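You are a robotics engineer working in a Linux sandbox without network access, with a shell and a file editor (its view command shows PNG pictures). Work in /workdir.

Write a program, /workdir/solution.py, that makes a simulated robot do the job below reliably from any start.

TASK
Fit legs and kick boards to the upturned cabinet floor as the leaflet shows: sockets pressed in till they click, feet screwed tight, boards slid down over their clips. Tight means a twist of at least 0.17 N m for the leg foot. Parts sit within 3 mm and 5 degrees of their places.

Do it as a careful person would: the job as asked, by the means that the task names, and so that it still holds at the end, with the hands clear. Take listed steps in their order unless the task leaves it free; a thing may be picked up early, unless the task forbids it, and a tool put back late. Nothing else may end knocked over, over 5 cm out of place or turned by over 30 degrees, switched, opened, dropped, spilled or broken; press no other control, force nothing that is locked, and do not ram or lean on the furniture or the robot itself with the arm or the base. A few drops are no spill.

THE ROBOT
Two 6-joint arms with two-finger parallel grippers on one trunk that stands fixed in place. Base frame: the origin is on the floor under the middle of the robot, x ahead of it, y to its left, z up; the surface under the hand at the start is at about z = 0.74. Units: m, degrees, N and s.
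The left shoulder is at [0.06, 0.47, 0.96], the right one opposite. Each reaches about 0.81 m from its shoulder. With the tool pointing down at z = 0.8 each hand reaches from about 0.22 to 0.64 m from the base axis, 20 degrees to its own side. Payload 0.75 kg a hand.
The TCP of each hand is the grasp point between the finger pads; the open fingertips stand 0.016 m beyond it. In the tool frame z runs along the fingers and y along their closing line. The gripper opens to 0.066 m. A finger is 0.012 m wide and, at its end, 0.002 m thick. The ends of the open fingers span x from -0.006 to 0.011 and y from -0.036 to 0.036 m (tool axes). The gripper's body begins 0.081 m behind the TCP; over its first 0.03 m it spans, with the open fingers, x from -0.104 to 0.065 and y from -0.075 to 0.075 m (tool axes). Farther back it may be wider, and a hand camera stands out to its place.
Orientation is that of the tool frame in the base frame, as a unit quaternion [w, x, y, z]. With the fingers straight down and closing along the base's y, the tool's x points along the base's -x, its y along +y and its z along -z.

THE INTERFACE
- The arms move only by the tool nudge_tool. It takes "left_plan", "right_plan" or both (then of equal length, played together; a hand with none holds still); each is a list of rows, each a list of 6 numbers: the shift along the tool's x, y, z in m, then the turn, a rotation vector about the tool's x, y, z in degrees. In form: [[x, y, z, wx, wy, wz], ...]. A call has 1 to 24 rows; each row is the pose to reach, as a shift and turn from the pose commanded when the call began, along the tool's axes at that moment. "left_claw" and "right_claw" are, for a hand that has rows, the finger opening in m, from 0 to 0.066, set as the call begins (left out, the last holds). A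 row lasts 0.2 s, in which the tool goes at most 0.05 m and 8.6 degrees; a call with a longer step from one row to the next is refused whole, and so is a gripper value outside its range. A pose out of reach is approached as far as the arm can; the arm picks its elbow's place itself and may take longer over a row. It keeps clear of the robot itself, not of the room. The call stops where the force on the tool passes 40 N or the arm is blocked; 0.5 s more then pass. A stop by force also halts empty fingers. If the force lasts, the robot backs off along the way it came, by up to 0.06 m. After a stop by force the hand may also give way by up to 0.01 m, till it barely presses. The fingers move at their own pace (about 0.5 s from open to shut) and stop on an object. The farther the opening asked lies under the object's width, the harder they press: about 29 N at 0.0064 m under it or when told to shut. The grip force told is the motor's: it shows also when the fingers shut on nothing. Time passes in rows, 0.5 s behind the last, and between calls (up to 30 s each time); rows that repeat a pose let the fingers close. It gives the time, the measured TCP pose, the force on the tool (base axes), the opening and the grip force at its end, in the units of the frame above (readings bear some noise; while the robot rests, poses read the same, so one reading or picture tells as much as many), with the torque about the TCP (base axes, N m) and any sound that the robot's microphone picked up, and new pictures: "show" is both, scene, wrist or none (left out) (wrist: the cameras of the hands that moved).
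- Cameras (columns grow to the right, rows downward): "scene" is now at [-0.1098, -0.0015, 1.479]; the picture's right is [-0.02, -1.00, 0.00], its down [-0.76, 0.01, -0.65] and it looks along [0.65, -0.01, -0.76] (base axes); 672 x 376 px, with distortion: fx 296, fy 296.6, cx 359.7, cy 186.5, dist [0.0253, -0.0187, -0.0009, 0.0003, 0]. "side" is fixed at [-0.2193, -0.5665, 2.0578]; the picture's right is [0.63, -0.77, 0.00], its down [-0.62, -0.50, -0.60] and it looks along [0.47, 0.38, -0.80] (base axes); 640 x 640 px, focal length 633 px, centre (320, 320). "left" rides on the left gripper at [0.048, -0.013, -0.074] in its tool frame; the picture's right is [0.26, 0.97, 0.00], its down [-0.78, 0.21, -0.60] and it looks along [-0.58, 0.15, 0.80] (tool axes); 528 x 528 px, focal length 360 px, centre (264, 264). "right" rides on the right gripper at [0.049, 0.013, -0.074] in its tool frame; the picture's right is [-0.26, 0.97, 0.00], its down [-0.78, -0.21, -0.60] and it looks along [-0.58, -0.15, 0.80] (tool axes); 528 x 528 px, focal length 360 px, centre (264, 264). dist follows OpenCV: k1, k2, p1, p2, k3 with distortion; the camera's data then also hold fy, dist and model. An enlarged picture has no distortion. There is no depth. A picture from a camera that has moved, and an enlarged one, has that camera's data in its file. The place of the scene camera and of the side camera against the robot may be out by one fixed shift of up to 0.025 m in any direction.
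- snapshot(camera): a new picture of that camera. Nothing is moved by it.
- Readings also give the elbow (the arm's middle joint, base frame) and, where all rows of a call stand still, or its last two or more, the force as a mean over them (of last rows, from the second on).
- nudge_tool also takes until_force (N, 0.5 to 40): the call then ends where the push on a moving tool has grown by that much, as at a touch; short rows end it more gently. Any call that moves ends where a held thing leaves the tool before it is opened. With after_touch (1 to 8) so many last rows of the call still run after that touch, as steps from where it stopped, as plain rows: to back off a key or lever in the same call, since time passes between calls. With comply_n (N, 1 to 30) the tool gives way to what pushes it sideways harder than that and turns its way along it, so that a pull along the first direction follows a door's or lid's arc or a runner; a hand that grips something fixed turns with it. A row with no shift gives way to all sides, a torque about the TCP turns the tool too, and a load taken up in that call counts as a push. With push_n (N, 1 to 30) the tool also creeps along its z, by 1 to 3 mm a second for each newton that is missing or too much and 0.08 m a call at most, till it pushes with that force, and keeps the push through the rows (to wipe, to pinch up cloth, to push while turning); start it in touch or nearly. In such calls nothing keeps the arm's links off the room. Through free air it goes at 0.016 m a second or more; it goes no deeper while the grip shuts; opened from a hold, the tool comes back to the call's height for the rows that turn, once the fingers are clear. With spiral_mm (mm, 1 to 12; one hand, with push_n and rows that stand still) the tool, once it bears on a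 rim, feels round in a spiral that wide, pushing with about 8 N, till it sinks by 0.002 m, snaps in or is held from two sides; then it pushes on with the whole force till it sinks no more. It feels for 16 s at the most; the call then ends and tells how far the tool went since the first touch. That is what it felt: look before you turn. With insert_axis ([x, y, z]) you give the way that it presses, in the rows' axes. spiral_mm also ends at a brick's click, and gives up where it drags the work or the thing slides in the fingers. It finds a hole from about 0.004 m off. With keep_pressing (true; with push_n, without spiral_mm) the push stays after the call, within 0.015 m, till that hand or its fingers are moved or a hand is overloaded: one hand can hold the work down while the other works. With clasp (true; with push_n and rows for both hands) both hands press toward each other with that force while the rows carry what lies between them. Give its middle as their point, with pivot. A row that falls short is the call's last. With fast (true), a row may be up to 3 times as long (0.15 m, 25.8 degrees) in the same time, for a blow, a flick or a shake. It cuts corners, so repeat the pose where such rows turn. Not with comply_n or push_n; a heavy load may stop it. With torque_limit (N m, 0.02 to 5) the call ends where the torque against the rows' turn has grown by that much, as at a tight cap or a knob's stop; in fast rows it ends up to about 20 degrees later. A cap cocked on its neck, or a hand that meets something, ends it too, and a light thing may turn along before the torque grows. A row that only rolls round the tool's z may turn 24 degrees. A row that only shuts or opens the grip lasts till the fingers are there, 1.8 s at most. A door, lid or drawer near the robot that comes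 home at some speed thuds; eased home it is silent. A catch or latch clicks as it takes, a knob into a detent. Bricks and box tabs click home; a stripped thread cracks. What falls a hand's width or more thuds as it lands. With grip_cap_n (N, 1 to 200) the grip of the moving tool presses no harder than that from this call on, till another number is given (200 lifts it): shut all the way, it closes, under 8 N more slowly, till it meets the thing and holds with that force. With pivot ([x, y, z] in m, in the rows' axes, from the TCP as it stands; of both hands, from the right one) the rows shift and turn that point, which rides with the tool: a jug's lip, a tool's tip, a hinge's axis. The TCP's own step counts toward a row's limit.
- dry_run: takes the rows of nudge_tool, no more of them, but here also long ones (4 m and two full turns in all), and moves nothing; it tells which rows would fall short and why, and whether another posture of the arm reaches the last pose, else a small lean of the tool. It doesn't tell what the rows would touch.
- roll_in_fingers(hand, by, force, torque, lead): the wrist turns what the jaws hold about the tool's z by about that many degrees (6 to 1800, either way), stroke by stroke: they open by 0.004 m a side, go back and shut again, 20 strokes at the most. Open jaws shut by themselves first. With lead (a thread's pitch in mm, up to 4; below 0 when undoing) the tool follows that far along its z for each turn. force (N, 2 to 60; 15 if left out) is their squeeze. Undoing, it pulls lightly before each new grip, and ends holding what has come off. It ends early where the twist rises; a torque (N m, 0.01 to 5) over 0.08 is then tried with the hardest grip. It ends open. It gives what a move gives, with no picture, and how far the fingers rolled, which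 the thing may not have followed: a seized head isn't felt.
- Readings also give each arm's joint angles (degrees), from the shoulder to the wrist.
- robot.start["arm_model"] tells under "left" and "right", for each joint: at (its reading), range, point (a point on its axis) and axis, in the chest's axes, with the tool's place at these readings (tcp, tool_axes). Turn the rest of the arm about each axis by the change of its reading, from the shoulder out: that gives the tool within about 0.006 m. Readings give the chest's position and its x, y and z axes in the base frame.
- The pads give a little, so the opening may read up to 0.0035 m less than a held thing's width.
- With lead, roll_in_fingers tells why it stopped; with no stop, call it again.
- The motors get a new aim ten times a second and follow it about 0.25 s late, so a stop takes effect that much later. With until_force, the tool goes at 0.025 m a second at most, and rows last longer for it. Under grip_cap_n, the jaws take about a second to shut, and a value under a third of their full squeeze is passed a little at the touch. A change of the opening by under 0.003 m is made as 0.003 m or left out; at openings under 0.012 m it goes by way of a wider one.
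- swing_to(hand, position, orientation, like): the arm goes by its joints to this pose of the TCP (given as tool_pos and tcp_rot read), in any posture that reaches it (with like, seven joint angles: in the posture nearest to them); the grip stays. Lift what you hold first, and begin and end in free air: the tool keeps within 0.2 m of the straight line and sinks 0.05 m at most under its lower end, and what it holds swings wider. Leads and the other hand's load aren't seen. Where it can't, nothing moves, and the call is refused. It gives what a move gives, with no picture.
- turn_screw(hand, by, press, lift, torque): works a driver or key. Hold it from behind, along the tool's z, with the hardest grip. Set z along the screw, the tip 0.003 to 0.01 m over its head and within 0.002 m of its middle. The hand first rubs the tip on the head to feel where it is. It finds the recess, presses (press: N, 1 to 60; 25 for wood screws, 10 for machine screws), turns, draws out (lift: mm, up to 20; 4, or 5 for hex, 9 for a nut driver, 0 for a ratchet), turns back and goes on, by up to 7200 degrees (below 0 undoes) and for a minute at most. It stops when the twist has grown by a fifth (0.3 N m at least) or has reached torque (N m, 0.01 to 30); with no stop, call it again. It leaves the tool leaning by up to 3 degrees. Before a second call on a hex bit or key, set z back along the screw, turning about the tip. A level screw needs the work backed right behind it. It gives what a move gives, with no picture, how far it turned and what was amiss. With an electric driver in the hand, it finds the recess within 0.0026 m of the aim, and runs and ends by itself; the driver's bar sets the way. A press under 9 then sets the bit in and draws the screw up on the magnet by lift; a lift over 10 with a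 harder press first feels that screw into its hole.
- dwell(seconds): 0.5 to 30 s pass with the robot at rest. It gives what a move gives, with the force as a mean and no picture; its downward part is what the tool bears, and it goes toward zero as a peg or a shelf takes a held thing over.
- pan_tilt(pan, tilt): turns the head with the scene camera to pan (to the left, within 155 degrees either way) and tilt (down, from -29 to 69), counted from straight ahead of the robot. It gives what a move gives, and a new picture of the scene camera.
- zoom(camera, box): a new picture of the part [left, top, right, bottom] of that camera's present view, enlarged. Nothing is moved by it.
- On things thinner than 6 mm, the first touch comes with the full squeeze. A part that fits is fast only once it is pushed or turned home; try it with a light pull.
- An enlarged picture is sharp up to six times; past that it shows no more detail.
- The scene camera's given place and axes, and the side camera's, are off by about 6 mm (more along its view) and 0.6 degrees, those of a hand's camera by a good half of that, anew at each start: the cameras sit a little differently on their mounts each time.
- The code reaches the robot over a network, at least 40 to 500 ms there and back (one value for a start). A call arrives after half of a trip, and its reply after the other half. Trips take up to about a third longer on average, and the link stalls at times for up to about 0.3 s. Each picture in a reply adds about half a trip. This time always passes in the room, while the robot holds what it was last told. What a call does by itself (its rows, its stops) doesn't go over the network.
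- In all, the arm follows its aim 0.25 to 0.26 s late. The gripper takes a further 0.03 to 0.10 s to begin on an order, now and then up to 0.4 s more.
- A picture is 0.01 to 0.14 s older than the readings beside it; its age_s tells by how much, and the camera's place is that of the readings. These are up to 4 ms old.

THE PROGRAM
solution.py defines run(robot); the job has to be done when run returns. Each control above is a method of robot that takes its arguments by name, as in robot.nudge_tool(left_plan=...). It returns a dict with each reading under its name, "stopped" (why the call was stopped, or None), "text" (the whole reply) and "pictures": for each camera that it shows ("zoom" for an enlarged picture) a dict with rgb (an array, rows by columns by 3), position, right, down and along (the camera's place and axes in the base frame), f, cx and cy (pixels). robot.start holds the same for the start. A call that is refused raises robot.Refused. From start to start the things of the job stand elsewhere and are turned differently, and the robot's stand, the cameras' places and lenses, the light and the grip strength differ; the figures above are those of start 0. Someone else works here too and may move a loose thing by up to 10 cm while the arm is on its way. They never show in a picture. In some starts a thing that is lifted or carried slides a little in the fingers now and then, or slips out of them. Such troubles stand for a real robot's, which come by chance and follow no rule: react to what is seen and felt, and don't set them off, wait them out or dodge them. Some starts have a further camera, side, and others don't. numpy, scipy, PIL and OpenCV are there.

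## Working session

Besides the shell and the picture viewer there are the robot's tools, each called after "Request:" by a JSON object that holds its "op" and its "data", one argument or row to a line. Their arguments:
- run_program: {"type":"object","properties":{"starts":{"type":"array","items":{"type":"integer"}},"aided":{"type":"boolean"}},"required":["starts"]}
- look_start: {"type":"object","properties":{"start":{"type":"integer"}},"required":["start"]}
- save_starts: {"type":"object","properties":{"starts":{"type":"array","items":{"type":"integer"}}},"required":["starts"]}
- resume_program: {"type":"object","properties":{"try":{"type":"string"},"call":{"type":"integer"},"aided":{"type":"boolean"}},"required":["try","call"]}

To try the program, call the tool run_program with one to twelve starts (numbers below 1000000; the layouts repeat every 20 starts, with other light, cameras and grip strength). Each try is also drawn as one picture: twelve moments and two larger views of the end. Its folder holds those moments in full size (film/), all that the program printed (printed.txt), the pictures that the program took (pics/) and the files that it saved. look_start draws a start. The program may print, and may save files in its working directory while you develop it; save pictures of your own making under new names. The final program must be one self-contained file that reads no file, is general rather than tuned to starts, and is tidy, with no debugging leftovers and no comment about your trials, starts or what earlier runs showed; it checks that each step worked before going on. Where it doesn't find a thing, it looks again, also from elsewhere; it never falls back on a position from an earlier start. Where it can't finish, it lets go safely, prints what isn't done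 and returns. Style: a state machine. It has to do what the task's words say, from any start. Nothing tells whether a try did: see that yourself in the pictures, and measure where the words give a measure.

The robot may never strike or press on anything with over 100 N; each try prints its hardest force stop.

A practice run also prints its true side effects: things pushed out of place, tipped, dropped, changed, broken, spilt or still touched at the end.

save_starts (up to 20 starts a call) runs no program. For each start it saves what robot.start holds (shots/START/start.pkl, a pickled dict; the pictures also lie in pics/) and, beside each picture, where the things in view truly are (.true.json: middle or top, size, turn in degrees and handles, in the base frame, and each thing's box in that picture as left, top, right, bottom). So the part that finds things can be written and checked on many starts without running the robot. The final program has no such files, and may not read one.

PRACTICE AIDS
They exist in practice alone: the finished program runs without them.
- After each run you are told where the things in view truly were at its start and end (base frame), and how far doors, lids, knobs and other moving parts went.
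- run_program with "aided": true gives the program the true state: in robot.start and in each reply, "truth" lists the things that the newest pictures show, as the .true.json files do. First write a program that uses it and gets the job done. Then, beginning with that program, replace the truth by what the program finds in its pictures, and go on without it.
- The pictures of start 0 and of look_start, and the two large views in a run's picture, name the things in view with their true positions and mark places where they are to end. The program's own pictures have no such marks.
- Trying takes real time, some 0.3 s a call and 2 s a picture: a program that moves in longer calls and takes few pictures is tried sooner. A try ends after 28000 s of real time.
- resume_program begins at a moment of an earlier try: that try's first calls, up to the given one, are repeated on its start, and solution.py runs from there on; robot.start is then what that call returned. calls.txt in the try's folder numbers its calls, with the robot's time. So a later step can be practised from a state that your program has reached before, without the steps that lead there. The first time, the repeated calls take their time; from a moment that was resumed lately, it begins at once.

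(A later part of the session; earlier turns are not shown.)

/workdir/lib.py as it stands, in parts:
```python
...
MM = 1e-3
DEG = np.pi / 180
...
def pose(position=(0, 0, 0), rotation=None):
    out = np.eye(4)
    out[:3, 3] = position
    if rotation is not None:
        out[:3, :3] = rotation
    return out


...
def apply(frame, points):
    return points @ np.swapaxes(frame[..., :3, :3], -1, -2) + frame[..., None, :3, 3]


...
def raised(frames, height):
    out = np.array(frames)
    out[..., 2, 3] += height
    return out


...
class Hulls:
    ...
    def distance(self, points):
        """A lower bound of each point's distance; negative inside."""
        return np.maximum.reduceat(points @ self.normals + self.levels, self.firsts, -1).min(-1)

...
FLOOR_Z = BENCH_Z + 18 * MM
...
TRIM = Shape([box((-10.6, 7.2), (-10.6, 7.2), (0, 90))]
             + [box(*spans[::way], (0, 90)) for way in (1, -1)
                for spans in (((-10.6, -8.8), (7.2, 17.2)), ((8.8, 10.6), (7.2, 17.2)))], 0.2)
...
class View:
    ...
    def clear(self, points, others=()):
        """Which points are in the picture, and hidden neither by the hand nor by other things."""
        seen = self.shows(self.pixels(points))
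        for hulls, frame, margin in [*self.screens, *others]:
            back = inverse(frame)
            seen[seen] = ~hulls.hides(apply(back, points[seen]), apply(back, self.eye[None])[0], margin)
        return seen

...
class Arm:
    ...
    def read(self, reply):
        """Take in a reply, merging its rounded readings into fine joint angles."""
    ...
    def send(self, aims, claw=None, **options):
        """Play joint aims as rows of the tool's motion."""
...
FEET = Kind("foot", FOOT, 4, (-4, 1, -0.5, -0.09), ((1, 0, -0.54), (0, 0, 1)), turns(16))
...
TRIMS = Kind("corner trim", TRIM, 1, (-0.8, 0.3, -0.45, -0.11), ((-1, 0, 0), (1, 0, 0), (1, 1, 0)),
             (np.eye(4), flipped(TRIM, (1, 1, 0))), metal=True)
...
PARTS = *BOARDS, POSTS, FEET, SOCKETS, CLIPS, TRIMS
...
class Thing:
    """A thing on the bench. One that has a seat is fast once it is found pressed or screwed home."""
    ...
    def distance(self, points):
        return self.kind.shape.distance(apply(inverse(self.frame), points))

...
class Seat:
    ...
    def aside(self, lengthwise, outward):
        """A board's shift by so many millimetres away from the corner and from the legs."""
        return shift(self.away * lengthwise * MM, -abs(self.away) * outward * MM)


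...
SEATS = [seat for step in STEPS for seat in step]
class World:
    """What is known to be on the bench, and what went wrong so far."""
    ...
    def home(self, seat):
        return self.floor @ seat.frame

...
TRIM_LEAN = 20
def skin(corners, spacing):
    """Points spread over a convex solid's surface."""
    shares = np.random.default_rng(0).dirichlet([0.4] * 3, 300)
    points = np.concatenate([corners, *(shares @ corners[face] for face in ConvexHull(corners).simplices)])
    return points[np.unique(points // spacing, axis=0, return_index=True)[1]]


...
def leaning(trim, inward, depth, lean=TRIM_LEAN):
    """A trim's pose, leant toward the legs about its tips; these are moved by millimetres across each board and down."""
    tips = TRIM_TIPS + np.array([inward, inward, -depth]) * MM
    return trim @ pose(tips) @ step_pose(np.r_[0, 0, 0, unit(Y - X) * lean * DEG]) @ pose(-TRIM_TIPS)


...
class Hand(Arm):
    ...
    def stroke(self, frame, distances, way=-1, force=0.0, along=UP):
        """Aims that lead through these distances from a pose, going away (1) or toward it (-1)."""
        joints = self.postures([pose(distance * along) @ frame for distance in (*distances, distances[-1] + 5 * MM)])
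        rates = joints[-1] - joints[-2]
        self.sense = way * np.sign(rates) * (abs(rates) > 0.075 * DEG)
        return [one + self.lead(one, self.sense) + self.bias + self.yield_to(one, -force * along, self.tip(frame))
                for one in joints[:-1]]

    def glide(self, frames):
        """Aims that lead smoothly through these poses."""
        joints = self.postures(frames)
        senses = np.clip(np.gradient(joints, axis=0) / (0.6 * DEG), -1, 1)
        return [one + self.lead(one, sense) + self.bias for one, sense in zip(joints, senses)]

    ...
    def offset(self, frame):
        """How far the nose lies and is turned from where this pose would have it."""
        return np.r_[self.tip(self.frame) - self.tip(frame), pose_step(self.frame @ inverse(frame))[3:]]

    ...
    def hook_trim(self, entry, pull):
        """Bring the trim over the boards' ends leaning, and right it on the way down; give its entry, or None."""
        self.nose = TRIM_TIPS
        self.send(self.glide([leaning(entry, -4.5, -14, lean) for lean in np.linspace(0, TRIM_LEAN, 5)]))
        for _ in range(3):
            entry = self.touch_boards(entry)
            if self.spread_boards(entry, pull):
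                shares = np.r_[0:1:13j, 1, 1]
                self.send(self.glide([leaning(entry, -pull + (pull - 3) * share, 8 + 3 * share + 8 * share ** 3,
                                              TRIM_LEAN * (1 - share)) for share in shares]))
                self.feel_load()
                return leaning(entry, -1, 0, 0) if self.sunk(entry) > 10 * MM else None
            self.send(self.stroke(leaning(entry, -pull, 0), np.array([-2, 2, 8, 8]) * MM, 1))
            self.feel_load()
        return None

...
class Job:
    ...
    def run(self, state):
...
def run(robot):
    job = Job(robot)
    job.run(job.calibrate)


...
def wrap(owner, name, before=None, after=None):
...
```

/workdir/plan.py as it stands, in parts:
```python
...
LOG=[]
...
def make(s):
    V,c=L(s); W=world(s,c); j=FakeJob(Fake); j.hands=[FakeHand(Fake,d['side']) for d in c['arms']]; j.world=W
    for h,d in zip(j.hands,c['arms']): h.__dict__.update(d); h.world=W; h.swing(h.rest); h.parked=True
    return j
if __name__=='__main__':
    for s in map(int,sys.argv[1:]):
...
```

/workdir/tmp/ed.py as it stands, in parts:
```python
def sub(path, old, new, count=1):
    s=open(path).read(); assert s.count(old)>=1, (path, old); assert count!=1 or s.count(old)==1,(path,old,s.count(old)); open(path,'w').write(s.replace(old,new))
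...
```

```bash
cd /workdir && cat dev_rec.py build.py && cat src/p2*
```

```text
import resource as _rs, pickle as _pk, time as _tm, traceback as _tb, base64 as _b64, sys as _sys, builtins as _bi
np.set_printoptions(precision=2, suppress=True, linewidth=170)
KINDS = {k.name: k for k in PARTS + (STRIPS, RACKS, PANELS, CARDS)}
SHAPES = {id(k.shape): k.name for k in KINDS.values()}
RESUME = None
R = None
class Recorder:
    def __init__(s, robot, first=0):
        global R; R = s
        s._r = robot; s.start = robot.start; s.Refused = robot.Refused; s.log = []; s.n = first; s.t0 = _tm.time(); s.out = open('o.txt', 'w'); s.hands = []; s.time = 0; s.spent = 0; s.fits = []; s.stroke = None
    def __getattr__(s, name):
        f = getattr(s._r, name)
        def call(**k):
            t = _tm.time(); r = f(**k); s.n += 1; s.time = r.get('time_s', s.time); s.spent += _tm.time() - t
            s.log.append(dict(n=s.n, name=name, args=k, reply={a: b for a, b in r.items() if a not in ('pictures', 'text')}, aims=[h.aim for h in s.hands]))
            if r.get('heard') or r.get('stopped'): s.say('   !!', name, r.get('heard'), r.get('stopped'))
            return r
        return call
    def say(s, *a):
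        _bi.print(f'[{s.n}]', *a, file=s.out, flush=True)
    def save(s, **more):
        _pk.dump(dict(log=s.log, **more), open('log.pkl', 'wb'))
def mmdeg(T): return pose_step(T) * np.repeat([1e3, 1 / DEG], 3)
def base_diff(a, b): return np.r_[(b[:3, 3] - a[:3, 3]) * 1e3, pose_step(b @ inverse(a))[3:] / DEG]
def extra(r): return [l for l in r['text'].split('\n') if not l.startswith(('left_', 'right_', 'chest', 'head', 'time', 'left joints', 'right joints'))]
def pack_things(things): return [(t.kind.name, t.frame, SEATS.index(t.seat) if t.seat else None, t.score, t.fast) for t in things]
def unpack_things(rows): return [Thing(KINDS[n], f, None if s is None else SEATS[s], *more[:2]) for n, f, s, *more in rows]
def pack(job):
    w = job.world
    hands = [dict({k: v for k, v in h.__dict__.items() if k not in ('robot', 'world', 'load', 'lens')}, load=w.things.index(h.load) if h.load in w.things else None,
                  lens={k: v for k, v in h.lens.items() if k != 'rgb'}) for h in job.hands]
    v = job.head.whole
    return dict(n=R.n, hands=hands, things=pack_things(w.things), bench=w.bench, head=(job.head.correction, v.frame, v.focal, v.centre),
                seat=SEATS.index(job.routes.seat) if job.routes else None, counts=(job.setbacks, job.fetches, job.searches))
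def unpack(d, robot):
    real = Hand.__init__; Hand.__init__ = lambda *a: None
    job = Job(robot); Hand.__init__ = real
    things = unpack_things(d['things']); w = job.world = World(things[0].frame); w.things += things[1:]; w.bench = d['bench']
    for h, s in zip(job.hands, d['hands']):
        h.parked = False; h.wanted = s['aim']
        h.__dict__.update(s); h.robot, h.world, h.load = robot, w, None if s['load'] is None else w.things[s['load']]
        if not h.load: h.hold, h.nose = np.eye(4), PAD
        h.lens = dict(h.lens, rgb=np.zeros((528, 528, 3), np.uint8))
    job.head = Head.__new__(Head); c, f, focal, centre = d['head']; job.head.robot, job.head.correction = robot, c
    job.head.whole = View(dict(rgb=np.zeros((376, 672, 3), np.uint8), f=focal, cx=centre[0] + .5, cy=centre[1] + .5), f)
    job.routes = None if d['seat'] is None else Routes(w, job.hands, SEATS[d['seat']])
    job.setbacks, job.fetches, job.searches = d.get('counts', (0, 0, 0))
    return job
def pack_view(v):
    return dict(png=cv2.imencode('.png', v.rgb)[1], frame=v.frame, f=v.focal, cx=v.centre[0] + .5, cy=v.centre[1] + .5, **getattr(v, 'meta', {}))
def wrap(owner, name, before=None, after=None):
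    real = getattr(owner, name, None)
    if real is None: return
    def call(*a, **k):
        if before: before(*a, **k)
        r = real(*a, **k)
        if after: after(r, *a, **k)
        return r
    setattr(owner, name, call)
def instrument():
    real_locate, real_fit, count = locate, fit_shape, itertools.count()
    R.pending = []
    def record(who, shape, start, r, free, view, others):
        R.pending.append(dict(who=who, kind=SHAPES[id(shape)], start=start, found=r[0], share=r[1], free=free, view=view, others=[(SHAPES[id(s)], f, m) for s, f, m in others]))
    def loc(shape, view, frames, shifts, free, others=(), *a, **k):
        r = real_locate(shape, view, frames, shifts, free, others, *a, **k)
        record(_sys._getframe(1).f_code.co_name, shape, frames[len(frames) // 2], r, free, view, others); return r
    def fit(shape, frame, view, free=LEVEL, blurs=(1.5, 0.8, 0.5, 0.3), others=(), *a, **k):
        r = real_fit(shape, frame, view, free, blurs, others, *a, **k)
        if _sys._getframe(1).f_code.co_name == 'find_floor': R.floor_share = r[1]
        return r
    globals()['locate'], globals()['fit_shape'] = loc, fit
    def said(*a):
        if a and str(a[0]).startswith('Setback') and not isinstance(_sys.exc_info()[1], Trouble): R.say(_tb.format_exc())
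        shares(); R.say('>>>', *a); _bi.print(*a) if not str(a[0]).startswith('Setback') else None
    globals()['print'] = said
    def shares(final=None):
        if not R.pending: return ''
        best = max(R.pending, key=lambda d: d['share'])
        if final is not None: best = min(R.pending, key=lambda d: np.abs(d['found'] - final).sum())
        R.pending = []
        _pk.dump(dict({k: v for k, v in best.items() if k != 'view'}, views=[pack_view(best['view'])]), open(f'f{R.n:04d}_{next(count)}.pkl', 'wb'))
        return f"{best['share']:.2f}"
    def meta(v, h, *a, **k): v.meta = dict(tool=h.tool, gap=h.opening)
    wrap(Arm, 'look', after=meta)
    def keep_overview(v, *a, **k): _pk.dump(pack_view(v), open(f'ov{R.n:04d}.pkl', 'wb'))
    wrap(Head, 'overview', after=keep_overview)
    def state(job, *a, **k): _pk.dump(pack(job), open(f's{R.n:04d}.pkl', 'wb'))
    def chosen(r, job):
        p = job.pick; clock = f't={R.time:.0f} real={_tm.time() - R.t0:.0f}/{R.spent:.0f} mem={_rs.getrusage(0).ru_maxrss >> 10}'; R.save(last=pack(job))
        if r == job.fetch: R.say(f'== {p.thing.kind.name} #{SEATS.index(job.routes.seat)} {p.arm.side} at', (p.thing.middle * 1e3).round(), f'tilt {tilt_of(p.thing.frame @ p.approach):.0f} cost {p.cost:.1f}', clock)
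        else: R.say('==', r.__name__, clock)
    wrap(Job, 'choose', state, chosen); wrap(Job, 'deliver', state)
    def seen0(h, t): R.was = t.frame
    wrap(Hand, 'sight', seen0, lambda r, h, t: R.say('  seen', base_diff(R.was, t.frame).round(1), shares(t.frame)))
    def hold0(h, *a, **k): R.was = h.hold
    wrap(Hand, 'measure_load', hold0, lambda r, h, *a, **k: R.say('  in hand', base_diff(R.was, h.hold), f'gap {h.opening * 1e3:.1f}', shares(h.load.frame)))
    wrap(Hand, 'measure_guide', None, lambda r, h, g, m: R.say('  guide', g.kind.name, ((apply(r, m[None])[0] - m) * 1e3).round(1), (pose_step(r)[3:] / DEG).round(1), shares()))
    wrap(Hand, 'gauge', None, lambda r, h, t, *a: R.say(f'  gauge {t.kind.name} {r * 1e3:.1f}', shares()))
    wrap(Hand, 'turn_wheel', None, lambda r, h, tools, sq: R.say(f'  wheel n={len(tools)} sq={sq} twist {r:.2f}', (h.offset(tools[0]) * np.repeat([1e3, 1 / DEG], 3)).round(1)))
    wrap(Hand, 'screw', lambda h, f, sweep: R.say(f'  screw #{SEATS.index(f.seat)} {h.side} sweep {len(sweep) * SWEEP_STEP} tilt {tilt_of(sweep[0]):.0f}'))
    wrap(Hand, 'tamp', lambda h, t, tool: (setattr(R, 'entry', tool), R.say(f'  tamp #{SEATS.index(t.seat)} {h.side} tilt {tilt_of(tool):.0f}')))
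    wrap(Hand, 'set_down', lambda h, f: (setattr(R, 'entry', None), R.say('  set down at', (f[:3, 3] * 1e3).round())))
    wrap(Hand, 'take', lambda *a: setattr(R, 'entry', None))
    def seat1(r, h, seat): e = R.entry = r[0]; t = e @ inverse(h.hold); R.say('  entry', base_diff(raised(h.world.floor @ seat.frame, seat.depth), e)[[0, 1, 2, 5]], f'tilt {tilt_of(t):.0f}', (h.solve(t) / DEG).round())
    wrap(Hand, 'probe', lambda h, e, reach: setattr(R, 'entry', e)); wrap(Hand, 'thread_rails', lambda *a: setattr(R, 'entry', None), lambda e, *a: setattr(R, 'entry', e))
    wrap(Hand, 'survey_seat', after=seat1)
    def stroke0(h, tool, heights, way=-1, force=0.0, *a, **k): R.stroke = (R.entry if getattr(R, 'entry', None) is not None else tool, heights[-1], force if h.load or force else -1)
    wrap(Hand, 'stroke', stroke0)
    def sent(r, h, *a, **k):
        if R.stroke:
            tool, height, force = R.stroke
            R.say(f'    to {height * 1e3:.1f} F{force:.0f}:' if force >= 0 else '    free', (h.offset(tool) * np.repeat([1e3, 1 / DEG], 3)).round(1), h.force.round())
        R.stroke = None
    wrap(Arm, 'send', after=sent)
    wrap(Hand, 'park', lambda h: setattr(R, 'entry', None) if not h.parked else None)
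    def rev0(f): R.was = list(f.world.things)
    wrap(Finder, 'review', rev0, lambda r, f: r and R.say('  GONE', [(t.kind.name, (t.middle[:2] * 1e3).round().tolist(), round(t.score, 2)) for t in R.was if t not in f.world.things]))
    wrap(Finder, 'complete', rev0, lambda r, f: R.say('  NEW', [(t.kind.name[:6], *(t.middle[:2] * 1e3).round().astype(int).tolist(), round(float(t.score), 2), 'up' if t.kind.upright(t.frame) else 'LYING') for t in f.world.things if t not in R.was and (len(R.was) > 1 or t.score < .5)], 'missing', [k.name for k in PARTS if f.world.missing(k)]))
    wrap(Finder, 'review_boards', None, lambda r, f: [R.say('  board', t.kind.name, mmdeg(inverse(f.world.home(SEATS[16 + BOARDS.index(t.kind)])) @ t.frame)[[0, 1, 2, 5]].round(1), t.seat is not None, t.fast) for t in f.world.all(*BOARDS) if f.world.on_floor(t)])
    wrap(Hand, 'lower', lambda h, s, e: setattr(R, 'entry', raised(e, max(-h.sunk(e), 0))))
    wrap(Hand, 'touch_boards', lambda h, e: setattr(R, 'entry', leaning(e, 0, 0)), lambda r, h, e: R.say(f'  touch {(r - e)[2, 3] * 1e3:.1f}'))
    wrap(Hand, 'spread_boards', lambda h, e, p: setattr(R, 'entry', leaning(e, 0, 0)), lambda r, h, e, p: (R.say(f'  spread {p} {r}', (h.joints / DEG).round()), _pk.dump(pack_view(h.look()), open(f'h{R.n:04d}.pkl', 'wb'))))
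    wrap(Hand, 'hook_trim', None, lambda r, h, e, p: R.say('  hooked', r is not None, (h.offset(e) * np.repeat([1e3, 1 / DEG], 3)).round(1), h.force.round()))
    wrap(World, 'move_floor', lambda w, f: R.say('  floor', base_diff(w.floor, f)[[0, 1, 5]], f'{R.floor_share:.2f}'))
def begin(robot):
    d = _pk.loads(_b64.b64decode(RESUME)) if RESUME else None
    robot = Recorder(robot, d['n'] if d else 0); instrument()
    job = unpack(d, robot) if d else Job(robot); robot.hands = job.hands
    return robot, job
def resume_state(job):
    hand = next((h for h in job.hands if h.load), None)
    if not hand: return job.choose
    grip = inverse(hand.hold); r = job.routes
    k = np.abs(r.twins[:, None] @ r.grips - grip).sum((2, 3)).min(0).argmin()
    hand.load.origin = hand.load.frame
    job.pick = Pick(0, hand.load, hand, grip, grip, k, hand.width, hand.width + .01)
    return job.deliver
MOST_SETBACKS = 8
def main(robot, job):
    job.run(resume_state(job) if RESUME else job.calibrate)
def run(robot):
    robot, job = begin(robot)
    try: main(robot, job)
    except Exception: robot.say(_tb.format_exc()); _bi.print(_tb.format_exc()[-300:])
    robot.say(f'END t={robot.time:.0f} real={_tm.time() - robot.t0:.0f}/{robot.spent:.0f}'); robot.save(last=pack(job) if job.world else None)
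"""python3 build.py                     -> solution.py (final)
   python3 build.py dev [exp.py] [runs/X/sNNNN.pkl] -> with recorder, extra files, a state to resume from
   python3 build.py lib                 -> lib.py (for offline work)"""
import base64, glob, sys
text = '\n\n'.join(open(f).read().strip('\n') + '\n' for f in sorted(glob.glob('/workdir/src/p*.py')))
dev = '\n\n' + open('/workdir/dev_rec.py').read()
open('/workdir/lib.py', 'w').write(text + dev)
if sys.argv[1:] != ['lib']:
    if sys.argv[1:]:
        text += dev
    for f in sys.argv[2:]:
        text += '\n\n' + (open(f).read() if f.endswith('.py') else f'RESUME = {base64.b64encode(open(f, "rb").read())!r}\n')
    compile(text, 'solution.py', 'exec')
    open('/workdir/solution.py', 'w').write(text)
# ---------------------------------------------------------------- shapes

class Hulls:
    """Convex solids, each kept as its bounding planes."""

    def __init__(self, clouds):
        self.clouds = [np.asarray(cloud, float) for cloud in clouds]
        planes = [np.unique(ConvexHull(cloud).equations.round(8), axis=0) for cloud in self.clouds]
        self.firsts = np.cumsum([0] + [len(one) for one in planes[:-1]])
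        planes = np.concatenate(planes)
        self.normals, self.levels = planes[:, :3].T, planes[:, 3]
        self.corners = np.concatenate(self.clouds)
        self.low, self.high = self.corners.min(0), self.corners.max(0)
        self.middle = (self.low + self.high) / 2
        self.radius = np.linalg.norm(self.corners - self.middle, axis=1).max()

    def distance(self, points):
        """A lower bound of each point's distance; negative inside."""
        return np.maximum.reduceat(points @ self.normals + self.levels, self.firsts, -1).min(-1)

    def hides(self, points, eye, margin=0.0):
        """Whether a solid, grown by the margin, lies between each point and the eye."""
        heights = points @ self.normals + self.levels - margin
        rates = (eye - points) @ self.normals
        rates[abs(rates) < 1e-12] = 1e-12
        shares = -heights / rates
        enter = np.maximum.reduceat(np.where(rates < 0, shares, 0), self.firsts, -1)
        leave = np.minimum.reduceat(np.where(rates > 0, shares, 1), self.firsts, -1)
        return (np.maximum(enter, 0) < np.minimum(leave, 1)).any(-1)


@dataclass
class Prism:
    """An upright prism over a counter-clockwise outline."""
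    outline: np.ndarray
    bottom: float
    top: float
    round: bool = False

    def corners(self):
        return np.array([[x, y, z] for x, y in self.outline for z in (self.bottom, self.top)])

    def edges(self, spacing):
        """Rows of a point on an edge, the two faces' normals, and whether the edge is smooth."""
        following = np.roll(self.outline, -1, 0)
        normals = unit(np.c_[(following - self.outline)[:, ::-1] * [1, -1], np.zeros(len(following))])
        rows = []
        for k, (one, other) in enumerate(zip(self.outline, following)):
            rows += [np.r_[point, normals[k], sign * UP, 0]
                     for sign, z in ((-1, self.bottom), (1, self.top))
                     for point in along(np.r_[one, z], np.r_[other, z], spacing)]
            rows += [np.r_[point, normals[k - 1], normals[k], self.round]
                     for point in along(np.r_[one, self.bottom], np.r_[one, self.top], spacing)]
        return np.array(rows)


def along(one, other, spacing):
    count = max(1, round(np.linalg.norm(other - one) / spacing))
    return one + (other - one) * (np.arange(count)[:, None] + 0.5) / count


def box(x, y, z):
    """A box from its spans in millimetres; a single number spans both ways."""
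    (x0, x1), (y0, y1), (z0, z1) = (np.sort(span if np.ndim(span) else (-span, span)) * MM for span in (x, y, z))
    return Prism(np.array([[x0, y0], [x1, y0], [x1, y1], [x0, y1]]), z0, z1)


def rod(radius, z, x=0.0, y=0.0, sides=16):
    angles = np.arange(sides) * 2 * np.pi / sides
    radius = radius * 2 / (1 + np.cos(np.pi / sides))
    return Prism((np.c_[np.cos(angles), np.sin(angles)] * radius + [x, y]) * MM, z[0] * MM, z[1] * MM, True)


def tube(inner, outer, z):
    return [box(*spans, z) for sign in (-1, 1)
            for spans in (((sign * inner, sign * outer), outer), (outer, (sign * inner, sign * outer)))]


class Shape(Hulls):
    """A rigid thing made of prisms, with the edges by which it is seen; a ring below its top is a bore's bottom."""

    def __init__(self, prisms, fillet=0.0, rings=(), spacing=2.0):
        super().__init__([prism.corners() for prism in prisms])
        self.spacing = spacing
        rows = np.concatenate([prism.edges(spacing * MM) for prism in prisms])
        point, one, other = rows[:, :3], rows[:, 3:6], rows[:, 6:9]
        beside, across, beyond = (self.distance(point + 0.05 * MM * unit(way)) < 0
                                  for way in (one - other, other - one, one + other))
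        smooth = rows[:, 9] > 0
        convex = ~beyond & (smooth | ~beside & ~across)
        concave = beyond & (beside != across) & ~smooth
        rows[concave & beside, 3:6] *= -1
        rows[concave & across, 6:9] *= -1
        rows = np.c_[rows, convex, convex * ~smooth * fillet * MM, np.zeros(len(rows))][convex | concave]
        for radius, x, y, z in rings:
            angles = np.linspace(0, 2 * np.pi, max(16, round(2 * np.pi * radius / spacing)), endpoint=False)
            spokes = np.c_[np.cos(angles), np.sin(angles), np.zeros(len(angles))]
            rows = np.r_[rows, [np.r_[(radius * spoke + [x, y, z]) * MM, UP, unit(UP + 0.01 * spoke), 0, 0, 0, self.high[2] - z * MM]
                                for spoke in spokes]]
        _, kept = np.unique(rows[:, :3].round(5), axis=0, return_index=True)
        rows = rows[np.sort(kept)]
        self.points, self.faces = rows[:, :3], rows[:, 3:9].reshape(-1, 2, 3)
        self.smooth, self.convex, self.fillets = rows[:, 9] > 0, rows[:, 10] > 0, rows[:, 11:12]
        self.depths = rows[:, 12]
        self.tangents = unit(np.cross(self.faces[:, 0], self.faces[:, 1]))

    def outline(self, eye):
        """The edge points seen from an eye, with their outward directions and how much each counts."""
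        sight = unit(eye - self.points)
        facing = (self.faces @ sight[..., None])[..., 0]
        contour = (facing.prod(1) < 0) & self.convex
        outward = self.faces.sum(1)
        sideways = np.cross(self.tangents, sight)
        trust = np.minimum(1.5 * np.linalg.norm(sideways, axis=1), 1) * np.where(contour, 1.0, 0.5)
        sideways = unit(sideways) * np.sign((sideways * outward).sum(1, keepdims=True))
        seen = contour | ((facing.min(1) > 0.12) & ~self.smooth)
        mouths = self.points + sight * self.depths[:, None] / np.maximum(sight[:, 2:], 1e-3)
        seen &= (self.depths < MM) | ((mouths[:, :2] ** 2).sum(1) < 0.9 * (self.points[:, :2] ** 2).sum(1))
        seen[seen] = ~self.hides(mouths[seen] + 0.1 * MM * outward[seen], eye)
        points = self.points + self.fillets * (np.where(contour[:, None], sideways, unit(outward)) - outward)
        return np.flatnonzero(seen), points[seen], sideways[seen], trust[seen]


def finger(side, opening):
    """The corners of a finger's blade and of its root, in the tool's frame."""
    sections = np.array([[16, 1, 4, 0, 2.5], [-3, -6, 11, 1, 7], [-30, -18, 19, 3, 19], [-54, -27, 27, 5, 26],
                         [-62, -27, 27, 5, 28], [-82, -24, 24, 4, 33]]) * MM
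    corners = np.array([[[x, side * (opening / 2 + y), z] for x in spans[:2] for y in spans[2:]]
                        for z, *spans in sections])
    return [corners[:4].reshape(-1, 3), corners[3:].reshape(-1, 3)]


@functools.cache
def fingers(opening):
    return Hulls(finger(1, opening) + finger(-1, opening))


def hand_body(side):
    return [part.corners() for part in (box(28, 76, (-106, -79)), box((26, 64), (2 * side, -25 * side), (-99, -75)),
                                        box((-118, -40), 27, (-142, -101)), box((-42, 30), 30, (-215, -90)))]


FLOOR_Z = BENCH_Z + 18 * MM
CORNERS = np.array([[-1, 1, 0], [-1, -1, 0], [1, -1, 0], [1, 1, 0]])
LEGS = CORNERS * [65 * MM, 85 * MM, 0]
HOLES = (LEGS[:, None] + CORNERS * 16 * MM).reshape(-1, 3)


def board(length, rails):
    strips = [box((x + side * inner, x + side * 13.4), y, (0, 90))
              for x in rails for side in (-1, 1) for inner, y in ((10.8, (0, 4.2)), (4.9, (4.2, 6.7)))]
    return Shape([box(length / 2, (-16, 0), (0, 90))] + strips, 0.4, spacing=2.5)


SOCKET = Shape([box(26.7, 26.7, (11, 16))] + tube(15.15, 20.3, (16, 39.9))
               + [rod(3.5, (0, 11), 16 * x, 16 * y, 8) for x, y, _ in CORNERS], 0.8)
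POST = Shape([box(14.7, 14.7, (0, 79.9))], 0.75, [(11.4, 0, 0, 79.9), (11.4, 0, 0, 50.1)])
CLIP = Shape(tube(15.4, 18.7, (0, 13.9)) + [box((18.7, 32.1), 4, (3, 11)), box((32.1, 34.6), 9.9, (0, 13.9))], 0.7, spacing=1.5)
FOOT = Shape([rod(10, (0, 26)), rod(23.9, (26, 38))], 0.5, [(18.0, 0, 0, 38)])
LONG_BOARD = board(270, (-70, 100))
SHORT_BOARD = board(215, (-72.5, 57.5))
TRIM = Shape([box((-10.6, 7.2), (-10.6, 7.2), (0, 90))]
             + [box(*spans[::way], (0, 90)) for way in (1, -1)
                for spans in (((-10.6, -8.8), (7.2, 17.2)), ((8.8, 10.6), (7.2, 17.2)))], 0.2)

PANEL = Shape([box((-155, 115), 150, (-18, 0))], 0.5, [(4.1, x / MM, y / MM, 0) for x, y, _ in HOLES], 4.0)
STRIP = Shape([box(150, 26.5, (0, 22))], 0.5, [(11.5, 78 * k, 0, 22) for k in (-1.5, -0.5, 0.5, 1.5)], 4.0)
RACK = Shape([box(40, 65, (0, 8))] + [box(40, y, (8, 35)) for y in ((-65, -46.5), 29.5, (46.5, 65))], 0.5, spacing=4.0)
CARD = Shape([box((0, 2), 210, (0, 290))], spacing=6.0)
```

```bash
cd /workdir && cat > tmp/trimonly.py <<'EOF'
import sys; sys.path.insert(0,'/workdir')
from plan import *
def late(s):
    j=make(s); W=j.world
    W.things=[t for t in W.things if t.kind not in PARTS or t.kind is TRIMS]
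    for seat in SEATS[:-1]:
        t=Thing(seat.kind,W.home(seat),seat); t.fast=True; t.shifts=1; W.things.append(t)
    return j
if __name__=='__main__':
  wrap(Hand,'touch_boards',None,lambda r,h,e:print_('touch',((r-e)[2,3]*1e3).round(1)))
  wrap(Hand,'spread_boards',None,lambda r,h,e,p:print_('spread',r,(h.offset(leaning(e,0,0))*np.repeat([1e3,1/DEG],3)).round(1)))
  wrap(Hand,'hook_trim',None,lambda r,h,e,p:print_('hooked',r is not None,(h.offset(e)*np.repeat([1e3,1/DEG],3)).round(1)))
  import builtins; print_=builtins.print
  for s in map(int,sys.argv[1:]):
    LOG.clear(); j=late(s); j.setbacks=6; j.run(j.choose); print_(s,' '.join(LOG))
EOF
python3 tmp/trimonly.py 1 2>&1 | head -40
```

```text
touch -5.5
spread True [-4.5 -4.5 -8.   0.  -0.  -0. ]
hooked False [ -0.7   0.2 -14.3   0.8  -0.5  -0.1]
touch -5.5
spread True [-5.5 -5.5 -8.   0.   0.  -0. ]
hooked False [ -0.4  -0.2 -14.6   0.7  -0.6  -0.1]
touch -5.5
spread True [-6.5 -6.5 -8.   0.   0.  -0. ]
hooked False [ -0.4  -0.2 -14.6   0.7  -0.6  -0.1]
touch -5.5
spread True [-4.5 -4.5 -8.  -0.  -0.   0. ]
hooked False [ -1.4  -6.2 -12.7  -1.1  -0.5   0.1]
touch -5.5
spread True [-5.5 -5.5 -8.  -0.  -0.   0. ]
hooked False [ -1.4  -6.2 -12.7  -1.1  -0.5   0.1]
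touch -5.5
spread True [-6.5 -6.5 -8.  -0.  -0.   0. ]
hooked False [ -1.4  -6.2 -12.7  -1.1  -0.5   0.1]
1 co18r35c1 <<Setback: the corner trim would not go in.>> down co18l20c0 <<Setback: the corner trim would not go in.>> down <<Not done: 1 x corner trim>>
```

```bash
cd /workdir && cat tmp/ed.py && python3 - <<'EOF'
exec(open('tmp/ed.py').read())
sub(p8, '''                shares = np.r_[0:1:13j, 1, 1]
                self.send(self.glide([leaning(entry, -pull + (pull - 3) * share, 8 + 3 * share + 8 * share ** 3,
                                              TRIM_LEAN * (1 - share)) for share in shares]))
''', '''                frames = [leaning(entry, -pull + (pull - 3) * share, 8 + 3 * share + 6 * share ** 3, TRIM_LEAN * (1 - share))
                          for share in np.linspace(0, 1, 13)]
                self.send(self.glide(frames) + self.stroke(frames[-1], np.array([-1, -2, -2]) * MM))
''')
EOF
python3 build.py lib && python3 tmp/trimonly.py 1 0 2>&1 | head -40
cat > tmp/hookgeo.py <<'EOF'
import sys; sys.path.insert(0,'/workdir')
from lib import *
W=World(pose((0.48,0.05,FLOOR_Z)))
seat=SEATS[-1]; entry=raised(W.home(seat),seat.depth)
rng=np.random.default_rng(0)
pts=np.concatenate([skin(c,0.6*MM) for c in TRIM.clouds]+[TRIM.points])
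def d(f,la=1.2,b=0.3):
    out=[]
    for s in SEATS[16:18]:
        t=Thing(s.kind,W.home(s)@s.aside(la,b)); out.append(t.distance(apply(f,pts)).min()*1e3)
    feet=Thing(FEET,W.home(SEATS[15])); out.append(feet.distance(apply(f,pts)).min()*1e3)
    return np.round(out,1)
print('touch',d(leaning(entry,-4.5,0)),d(leaning(entry,-4.5,-2)))
for i,z in [(6,-6),(6,2.3),(3,2.8),(0,3.3),(-2,3.6),(-4.5,4),(-4.5,8)]: print('ramp',i,z,d(leaning(entry,i,z)),'boards out',d(leaning(entry,i,z),1.2,max(0.3,-i-0.8)))
for s in np.linspace(0,1,7):
    i=-4.5+1.5*s; f=leaning(entry,i,8+3*s+6*s**3,20*(1-s)); print('right',round(s,2),d(f),d(f,1.2,max(0.3,-i-0.8)))
EOF
python3 tmp/hookgeo.py
```

```text
def sub(path, old, new, count=1):
    s=open(path).read(); assert s.count(old)>=1, (path, old); assert count!=1 or s.count(old)==1,(path,old,s.count(old)); open(path,'w').write(s.replace(old,new))
p1,p2,p3,p4,p5,p6,p7,p8,p9=[f'/workdir/src/{n}.py' for n in ('p1_base','p2_shapes','p3_vision','p4_arm','p5_calib','p6_things','p7_plan','p8_skills','p9_job')]
dev='/workdir/dev_rec.py'
touch -5.5
spread True [-4.5 -4.5 -8.   0.  -0.  -0. ]
hooked True [ -3.   -3.  -24.5  -0.   -0.    0. ]
1 co18r35c1 tampr0 <<All parts are fitted.>>
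touch -5.5
spread True [-4.5 -4.5 -8.  -0.   0.  -0. ]
hooked True [ -3.   -3.  -24.5  -0.    0.   -0. ]
0 co18r20c0 tampr0 <<All parts are fitted.>>
touch [-0.  -0.  15.6] [ 2.   2.  15.9]
ramp 6 -6 [7.2 7.2 6.4] boards out [7.2 7.2 6.4]
ramp 6 2.3 [2. 2. 4.] boards out [2. 2. 4.]
ramp 3 2.8 [1.  1.2 7.1] boards out [1.  1.2 7.1]
ramp 0 3.3 [-0.2 -0.2 10.1] boards out [-0.2 -0.2 10.1]
ramp -2 3.6 [-0.8 -0.8 12. ] boards out [ 0.1  0.1 12. ]
ramp -4.5 4 [-2.8 -2.8 14.4] boards out [ 0.1  0.1 14.4]
ramp -4.5 8 [-3.  -3.  13.2] boards out [ 0.1  0.1 13.2]
right 0.0 [-3.  -3.  13.2] [ 0.1  0.1 13.2]
right 0.17 [-3.  -3.  14.6] [ 0.   0.  14.6]
right 0.33 [-2.9 -2.9 15.9] [ 0.   0.  15.9]
right 0.5 [-2.6 -2.6 17.2] [ 0.   0.  17.2]
right 0.67 [-2.4 -2.4 18.9] [ 0.   0.  18.9]
right 0.83 [-2.1 -2.1 20.6] [ 0.   0.  20.6]
right 1.0 [-1.9 -1.9 22.9] [-0.  -0.  22.9]
```

```bash
cd /workdir && for d in runs/029* runs/028* runs/027*; do echo $d $(tail -1 $d/o.txt) $(grep -o 'mem=[0-9]*' $d/o.txt | tail -1) $(stat -c %y $d/o.txt | cut -c12-19); done; for d in runs/017*; do echo $d $(stat -c %y $d/* | sort | head -1| cut -c12-19) $(stat -c %y $d/* | sort | tail -1| cut -c12-19); done; free -m; nproc; cat ev.sh; python3 build.py dev
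```

```text
runs/029_start23 [4606] END t=10671 real=23317/22382 mem=856 12:09:06
runs/029_start34 [1371] END t=2897 real=3839/3598 mem=385 06:44:28
runs/029_start41 [2112] END t=5033 real=7925/7651 mem=836 07:52:34
runs/028_start21 [1172] END t=2325 real=3903/3586 mem=856 04:03:08
runs/028_start33 [1310] END t=3180 real=6160/5265 mem=892 04:40:44
runs/028_start36 [1107] END t=2191 real=4388/3700 mem=861 04:11:12
runs/027_start1 [1005] floor [0.12 0.09 0.01] 0.80 02:10:07
runs/027_start4 [218] END t=352 real=684/584 01:22:52
runs/027_start6 [1361] END t=2975 real=4380/4022 02:24:28
runs/017_start10 00:00:00 21:32:03
runs/017_start11 00:00:00 21:31:13
runs/017_start12 00:00:00 21:31:16
runs/017_start13 00:00:00 21:32:19
runs/017_start14 00:00:00 21:31:48
runs/017_start15 00:00:00 21:31:15
runs/017_start16 00:00:00 21:31:25
runs/017_start17 00:00:00 21:32:02
runs/017_start18 00:00:00 21:31:52
runs/017_start19 00:00:00 21:31:54
               total        used        free      shared  buff/cache   available
Mem:            3987         333        3552          13         343        3654
Swap:              0           0           0
2
#!/bin/bash
# ev.sh RUN [from] [to]: main events
awk -F'[][]' -v a=${2:-0} -v b=${3:-99999} '$2>=a && $2<=b' runs/$1/o.txt | grep "^\[[0-9]*\] ==\|>>>\|GONE\|NEW\|!! .*stopped\|thud\|pop\|crack\|set down" | sed 's/ real=[0-9/]*//; s/ mem=[0-9]*//; s/; the commanded pose.*//; s/>>> Setback://' | cut -c1-130
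```

```bash
cd /workdir && for d in runs/029* runs/028*; do echo $d; grep 'mem=' $d/o.txt | awk '{m=$NF; if(m!=p) print; p=m}' | cut -c1-140 | tail -5; done; cat src/p3*
```

```text
runs/029_start23
[65] == socket #0 right at [ 375. -209.  760.] tilt 50 cost 1.6 t=111 real=155/113 mem=381
[1000] == long board #16 right at [ 496. -458.  793.] tilt 10 cost 0.4 t=2655 real=4162/3958 mem=856
runs/029_start34
[65] == socket #0 right at [302. 187. 760.] tilt 50 cost 3.3 t=86 real=122/89 mem=385
runs/029_start41
[66] == socket #0 left at [472. 362. 760.] tilt 0 cost 0.0 t=107 real=132/107 mem=358
[770] == long board #16 right at [ 415. -238.  785.] tilt 30 cost 1.2 t=1846 real=2970/2878 mem=836
runs/028_start21
[65] == socket #0 left at [473. 362. 760.] tilt 0 cost 0.0 t=89 real=129/98 mem=353
[758] == long board #16 right at [ 416. -238.  785.] tilt 30 cost 0.9 t=1562 real=2572/2490 mem=855
[830] == short board #17 right at [ 407. -315.  785.] tilt 20 cost 0.3 t=1701 real=2775/2684 mem=856
runs/028_start33
[66] == socket #0 left at [467. 265. 760.] tilt 30 cost 0.5 t=107 real=157/117 mem=373
[384] == clip #8 left at [304. 378. 747.] tilt 0 cost 0.6 t=892 real=1176/1095 mem=438
[914] == long board #16 right at [ 418. -373.  785.] tilt 0 cost 0.0 t=2190 real=3393/3232 mem=892
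runs/028_start36
[66] == socket #0 left at [304. 484. 760.] tilt 0 cost 0.0 t=91 real=136/105 mem=397
[346] == inspect t=677 real=944/873 mem=401
[865] == long board #16 right at [ 417. -219.  793.] tilt 30 cost 0.5 t=1762 real=2911/2810 mem=861
# ---------------------------------------------------------------- pictures

def camera_pose(picture):
    return pose(picture["position"], Rotation.from_matrix(
        np.array([picture["right"], picture["down"], picture["along"]]).T).as_matrix())


class View:
    """A picture without distortion, and the true pose of its camera."""

    def __init__(self, picture, frame):
        self.rgb, self.frame, self.focal = picture["rgb"], frame, picture["f"]
        self.centre = np.array([picture["cx"], picture["cy"]]) - 0.5
        self.size = np.array(self.rgb.shape[1::-1])
        self.screens, self.grains = [], {}

    def shades(self):
        return np.log(cv2.GaussianBlur(self.rgb.astype(np.float32), (0, 0), 0.7) + 14)

    def grain(self, shrink):
        """The doubled direction of the edges in a shrunk picture, weighted by their clearness."""
        if shrink not in self.grains:
            small = cv2.resize(self.shades, None, fx=1 / shrink, fy=1 / shrink, interpolation=cv2.INTER_AREA)
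            dx, dy = (cv2.Scharr(small, -1, *way) / 32 for way in ((1, 0), (0, 1)))
            xx, xy, yy = (dx * dx).sum(2), (dx * dy).sum(2), (dy * dy).sum(2)
            self.grains[shrink] = cv2.GaussianBlur(np.dstack([xx - yy, 2 * xy]) / (xx + yy + 0.1 ** 2)[..., None], (0, 0), 0.7)
        return self.grains[shrink]

    def sample(self, image, pixels):
        flat = pixels.reshape(-1, pixels.shape[-2], 2).astype(np.float32)
        values = cv2.remap(image, flat, None, cv2.INTER_LINEAR, borderMode=cv2.BORDER_REPLICATE)
        return values.reshape(pixels.shape[:-1] + (-1,))

    def clear(self, points, others=()):
        """Which points are in the picture, and hidden neither by the hand nor by other things."""
        seen = self.shows(self.pixels(points))
        for hulls, frame, margin in [*self.screens, *others]:
            back = inverse(frame)
            seen[seen] = ~hulls.hides(apply(back, points[seen]), apply(back, self.eye[None])[0], margin)
        return seen

    @property
    def eye(self):
        return self.frame[:3, 3]

    def pixels(self, points):
        local = (points - self.eye) @ self.frame[:3, :3]
        return self.focal * local[..., :2] / np.maximum(local[..., 2:], 1e-3) + self.centre

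    def shows(self, pixels, margin=2):
        return ((pixels > margin) & (pixels < self.size - 1 - margin)).all(-1)

    def rays(self, pixels):
        flat = (pixels - self.centre) / self.focal
        return np.concatenate([flat, np.ones_like(flat[..., :1])], -1) @ self.frame[:3, :3].T

    @property
    def matrix(self):
        """Takes a ray in the base's axes to its pixel."""
        return np.array([[self.focal, 0, self.centre[0]], [0, self.focal, self.centre[1]], [0, 0, 1]]) @ self.frame[:3, :3].T

    def box(self, points, margin):
        """The part of the picture to enlarge so as to take in these points."""
        pixels = np.clip(self.pixels(points), 0, self.size)
        spans = np.ptp(pixels, axis=0) + 2 * margin * self.focal / np.linalg.norm(np.mean(points, 0) - self.eye)
        half = np.clip((spans / self.size).max(), 1 / 6, 1) * self.size / 2
        middle = np.clip((pixels.min(0) + pixels.max(0)) / 2, half, self.size - half)
        return np.r_[middle - half, middle + half].round().astype(int).tolist()

    def on_level(self, pixels, height):
        rays = self.rays(pixels)
        return self.eye + rays * (height - self.eye[2]) / rays[..., 2:]


def dark_spots(view):
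    """Centres of small dark spots on light wood."""
    grey = cv2.GaussianBlur(view.rgb[..., 0].astype(np.float32), (0, 0), 0.6)
    ground = cv2.morphologyEx(grey, cv2.MORPH_CLOSE, np.ones((25, 25), np.uint8))
    count, labels, stats, _ = cv2.connectedComponentsWithStats((grey < 0.68 * ground).astype(np.uint8))
    spots = []
    for label in range(1, count):
        x, y, w, h, area = stats[label]
        if not (8 <= area <= 500 and area > 0.55 * w * h
                and view.shows(np.array([[x, y], [x + w, y + h]]), 4).all()):
            continue
        window = np.s_[y - 4:y + h + 4, x - 4:x + w + 4]
        spot = (labels[window] == label).astype(np.uint8)
        near = cv2.dilate(spot, np.ones((5, 5), np.uint8)) > 0
        ring = (cv2.dilate(spot, np.ones((9, 9), np.uint8)) > 0) & ~near
        level = np.median(grey[window][ring])
        weights = np.clip((0.95 * level - grey[window]) / (0.45 * level), 0, 1) * near
        if grey[window][ring].min() > 0.85 * level and weights.sum() > 3:
            spots.append((np.mgrid[window] * weights).sum((1, 2))[::-1] / weights.sum())
    return np.reshape(spots, (-1, 2))


def find_holes(view, least=11):
    """The camera's pose in the floor's frame, from the floor's sixteen holes; else None."""
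    spots = dark_spots(view)
    if len(spots) < least:
        return None
    seen = view.on_level(spots, FLOOR_Z)[:, :2]
    pattern = HOLES[:, :2] @ axis_turn(2, np.arange(-21, 22, 3) * DEG)[:, :2, :2]
    guesses = (pattern[:, None] - pattern[:, :, None])[:, :, None] + seen[:, None]
    guesses = guesses.reshape(-1, len(HOLES), 2)
    misses = np.linalg.norm(guesses[:, :, None] - seen, axis=-1).min(2)
    for guess in guesses[np.argsort(np.minimum(misses, 14 * MM).sum(1))[:12]]:
        for limit in (13 * MM, 8 * MM, 5 * MM):
            distances = np.linalg.norm(guess[:, None] - seen, axis=-1)
            nearest, hit = distances.argmin(1), distances.min(1) < limit
            plane = np.c_[HOLES[:, :2], np.ones(len(HOLES))]
            guess = plane @ np.linalg.lstsq(plane[hit], seen[nearest[hit]])[0]
        if len(set(nearest[hit])) < least:
            continue
        flat = (spots[nearest[hit]] - view.centre) / view.focal
        _, spin, place = cv2.solvePnP(HOLES[hit], flat, np.eye(3), None, flags=cv2.SOLVEPNP_IPPE)
        spin, place = cv2.solvePnPRefineLM(HOLES[hit], flat, np.eye(3), None, spin, place)
        floor = step_pose(np.r_[place.ravel(), spin.ravel()])
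        local = apply(floor, HOLES[hit])
        if abs(local[:, :2] / local[:, 2:] - flat).max() * view.focal < 0.6:
            return inverse(floor)
    return None


class Trace:
    """A shape's edges in one view, each with the steps of colour that lie across it."""

    def __init__(self, view, shape, frame, reach, others=()):
        index, points, sideways, trust = shape.outline(apply(inverse(frame), view.eye[None])[0])
        seen = view.clear(apply(frame, points), others)
        self.view, self.index, self.points, self.trust = view, index[seen], points[seen], trust[seen]
        self.sight = seen.sum() / max(1, len(seen))
        if not seen.any():
            return
        world = apply(frame, self.points)
        self.pixels = view.pixels(world)
        ways = unit(view.pixels(world + MM * shape.tangents[self.index] @ frame[:3, :3].T) - self.pixels)
        self.normals = ways[:, ::-1] * [1, -1]
        across = ((view.pixels(world + MM * sideways[seen] @ frame[:3, :3].T) - self.pixels) * self.normals).sum(1)
        self.normals *= np.where(across < 0, -1, 1)[:, None]
        self.scale = view.focal / np.median((world - view.eye) @ view.frame[:3, 2])
        steps = np.arange(-round(reach * self.scale) - 3, round(reach * self.scale) + 4)
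        line = self.pixels[:, None] + steps[:, None] * self.normals[:, None]
        spread = max(1.0, 0.5 * MM * self.scale)
        profile = np.mean([view.sample(view.shades, line + k * spread * ways[:, None]) for k in (-1, 0, 1)], 0)
        slope = np.linalg.norm(profile[:, 2:] - profile[:, :-2], axis=-1) / 2
        before, here, after = slope[:, :-2], slope[:, 1:-1], slope[:, 2:]
        self.places = steps[2:-2] + np.clip((after - before) / np.maximum(4 * here - 2 * (before + after), 1e-6), -1, 1)
        self.strengths = (here > before) * (here >= after) * here ** 2 / (here ** 2 + 0.06 ** 2)

    def misses(self, frame):
        return ((self.view.pixels(apply(frame, self.points)) - self.pixels) * self.normals).sum(1)

    def pull(self, frame, blur):
        """For each edge point, the way in metres to the likeliest step, and its weight."""
        gaps = self.places - self.misses(frame)[:, None]
        likely = self.strengths * np.exp(-0.5 * (gaps / max(blur * self.scale, 0.7)) ** 2)
        best = np.arange(len(gaps)), likely.argmax(1)
        return gaps[best] / self.scale, likely[best]


def edge_scores(view, shape, frame, shifts, coarse=MM, others=(), most=160):
    """How well the picture's edges suit a shape moved by each of these shifts."""
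    index, points, _, trust = shape.outline(apply(inverse(frame), view.eye[None])[0])
    points = apply(frame, points)
    chosen = np.flatnonzero(view.clear(points, others))
    chosen = chosen[::len(chosen) // most + 1]
    if len(chosen) < 10:
        return np.zeros(len(shifts))
    points, trust = points[chosen], trust[chosen]
    ways = unit(view.pixels(points + MM * shape.tangents[index[chosen]] @ frame[:3, :3].T) - view.pixels(points))
    wanted = -np.c_[ways[:, 0] ** 2 - ways[:, 1] ** 2, 2 * ways.prod(1)] * trust[:, None] / trust.sum()
    shrink = max(1, round(coarse * view.focal / np.linalg.norm(points.mean(0) - view.eye)))
    local, moves = ((points - view.eye) @ view.frame[:3, :3]).astype(np.float32), shifts @ view.frame[:3, :3]
    local = local + moves.astype(np.float32)[:, None]
    pixels = local[..., :2] / local[..., 2:] * np.float32(view.focal / shrink) + np.float32((view.centre + 0.5) / shrink - 0.5)
    return view.sample(view.grain(shrink), pixels).reshape(len(shifts), -1) @ wanted.ravel()


def disc(radius, step):
    """Level shifts on a grid within a radius."""
    ticks = np.arange(-(radius // step), radius // step + 1) * step
    shifts = np.array([[x, y, 0] for x in ticks for y in ticks])
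    return shifts[np.linalg.norm(shifts, axis=1) <= radius]


def spun(frame, centre, spin):
    """A pose turned about a point by a turn given in the base's axes."""
    return pose(centre) @ spin @ pose(-centre) @ frame


def likely_poses(shape, view, frames, shifts, others=(), step=1.2 * MM):
    """Distinct poses from among these, each moved by each shift, the best suited and least moved first."""
    scores = np.array([edge_scores(view, shape, frame, shifts, step, others) for frame in frames])
    scores *= 1 - 0.05 * np.linalg.norm(shifts, axis=1) / abs(shifts).max()
    corners = apply(np.array(frames), shape.corners[::1 + len(shape.corners) // 8])
    while scores.max() > -np.inf:
        which, where = np.unravel_index(scores.argmax(), scores.shape)
        yield pose(shifts[where]) @ frames[which]
        moves = (corners - corners[which])[:, None] + (shifts - shifts[where])[:, None]
        scores[(moves ** 2).sum(-1).max(-1) < (3 * step) ** 2] = -np.inf


def turned(shape, frame, angles, axis=UP):
    """A pose turned about the shape's middle by each of these angles in degrees."""
    centre = apply(frame, shape.middle[None])[0]
    return [spun(frame, centre, step_pose(np.r_[0, 0, 0, axis * angle * DEG])) for angle in angles]


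def search_shape(shape, frame, view, radius, angles=(0,), others=(), step=1.2 * MM):
    """The best suited pose among level shifts and turns of a first guess."""
    return next(likely_poses(shape, view, turned(shape, frame, angles), disc(radius, step), others, step))


LEVEL = (0, 1, 5)
UPRIGHT = (0, 1, 2, 5)
FREE = (0, 1, 2, 3, 4, 5)


def fit_shape(shape, frame, view, free=LEVEL, blurs=(1.5, 0.8, 0.5, 0.3), others=(), slack=(5 * MM, 6 * DEG)):
    """Move a shape onto its edges in a view; give its pose and the share of edges found."""
    basis = np.eye(6)[list(free)]
    middle = pose(apply(frame, shape.middle[None])[0])
    stiffness = np.diag((0.3 * MM / (basis @ np.repeat(slack, 3))) ** 2)
    values, start, share = np.zeros(len(basis)), inverse(middle) @ frame, 0.0

    def moved(values):
        return middle @ step_pose(values @ basis) @ start

    for blur in np.array(blurs) * MM:
        trace = Trace(view, shape, moved(values), 2.5 * blur, others)
        if len(trace.index) < 6:
            return frame, 0.0
        rates = np.array([trace.misses(moved(values + 1e-5 * step)) for step in np.eye(len(basis))]).T / (1e-5 * trace.scale)
        for _ in range(4):
            gaps, weights = trace.pull(moved(values), blur)
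            weighted = rates.T * weights * trace.trust
            values = values + np.linalg.solve(weighted @ rates + stiffness, weighted @ gaps - stiffness @ values)
        share = np.average(weights, weights=trace.trust)
    return moved(values), share


def locate(shape, view, frames, shifts, free, others=(), tries=3, **options):
    """Fit a shape from its likeliest poses; give the best pose and its share of edges."""
    guesses = itertools.islice(likely_poses(shape, view, frames, shifts, others), tries)
    return max((fit_shape(shape, guess, view, free, others=others, **options) for guess in guesses), key=lambda fit: fit[1])


def fit_leaning(shape, frame, view, others=()):
    """Fit a shape that may lean, with its lowest corner kept at its height."""
    free = fit_shape(shape, frame, view, FREE, (2, 1.5, 1, 0.5), others)[0]
    drop = apply(frame, shape.corners)[:, 2].min() - apply(free, shape.corners)[:, 2].min()
    ray = free[:3, 3] - view.eye
    return fit_shape(shape, pose(ray * drop / ray[2]) @ free, view, others=others)
```

```bash
cd /workdir && sed -i 's/^REAL_CAP = 6000/REAL_CAP = 7200/' dev_rec.py && python3 build.py dev && df -h . | tail -1
```

```text
/dev/vda        252G  5.6G   76G   7% /
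```

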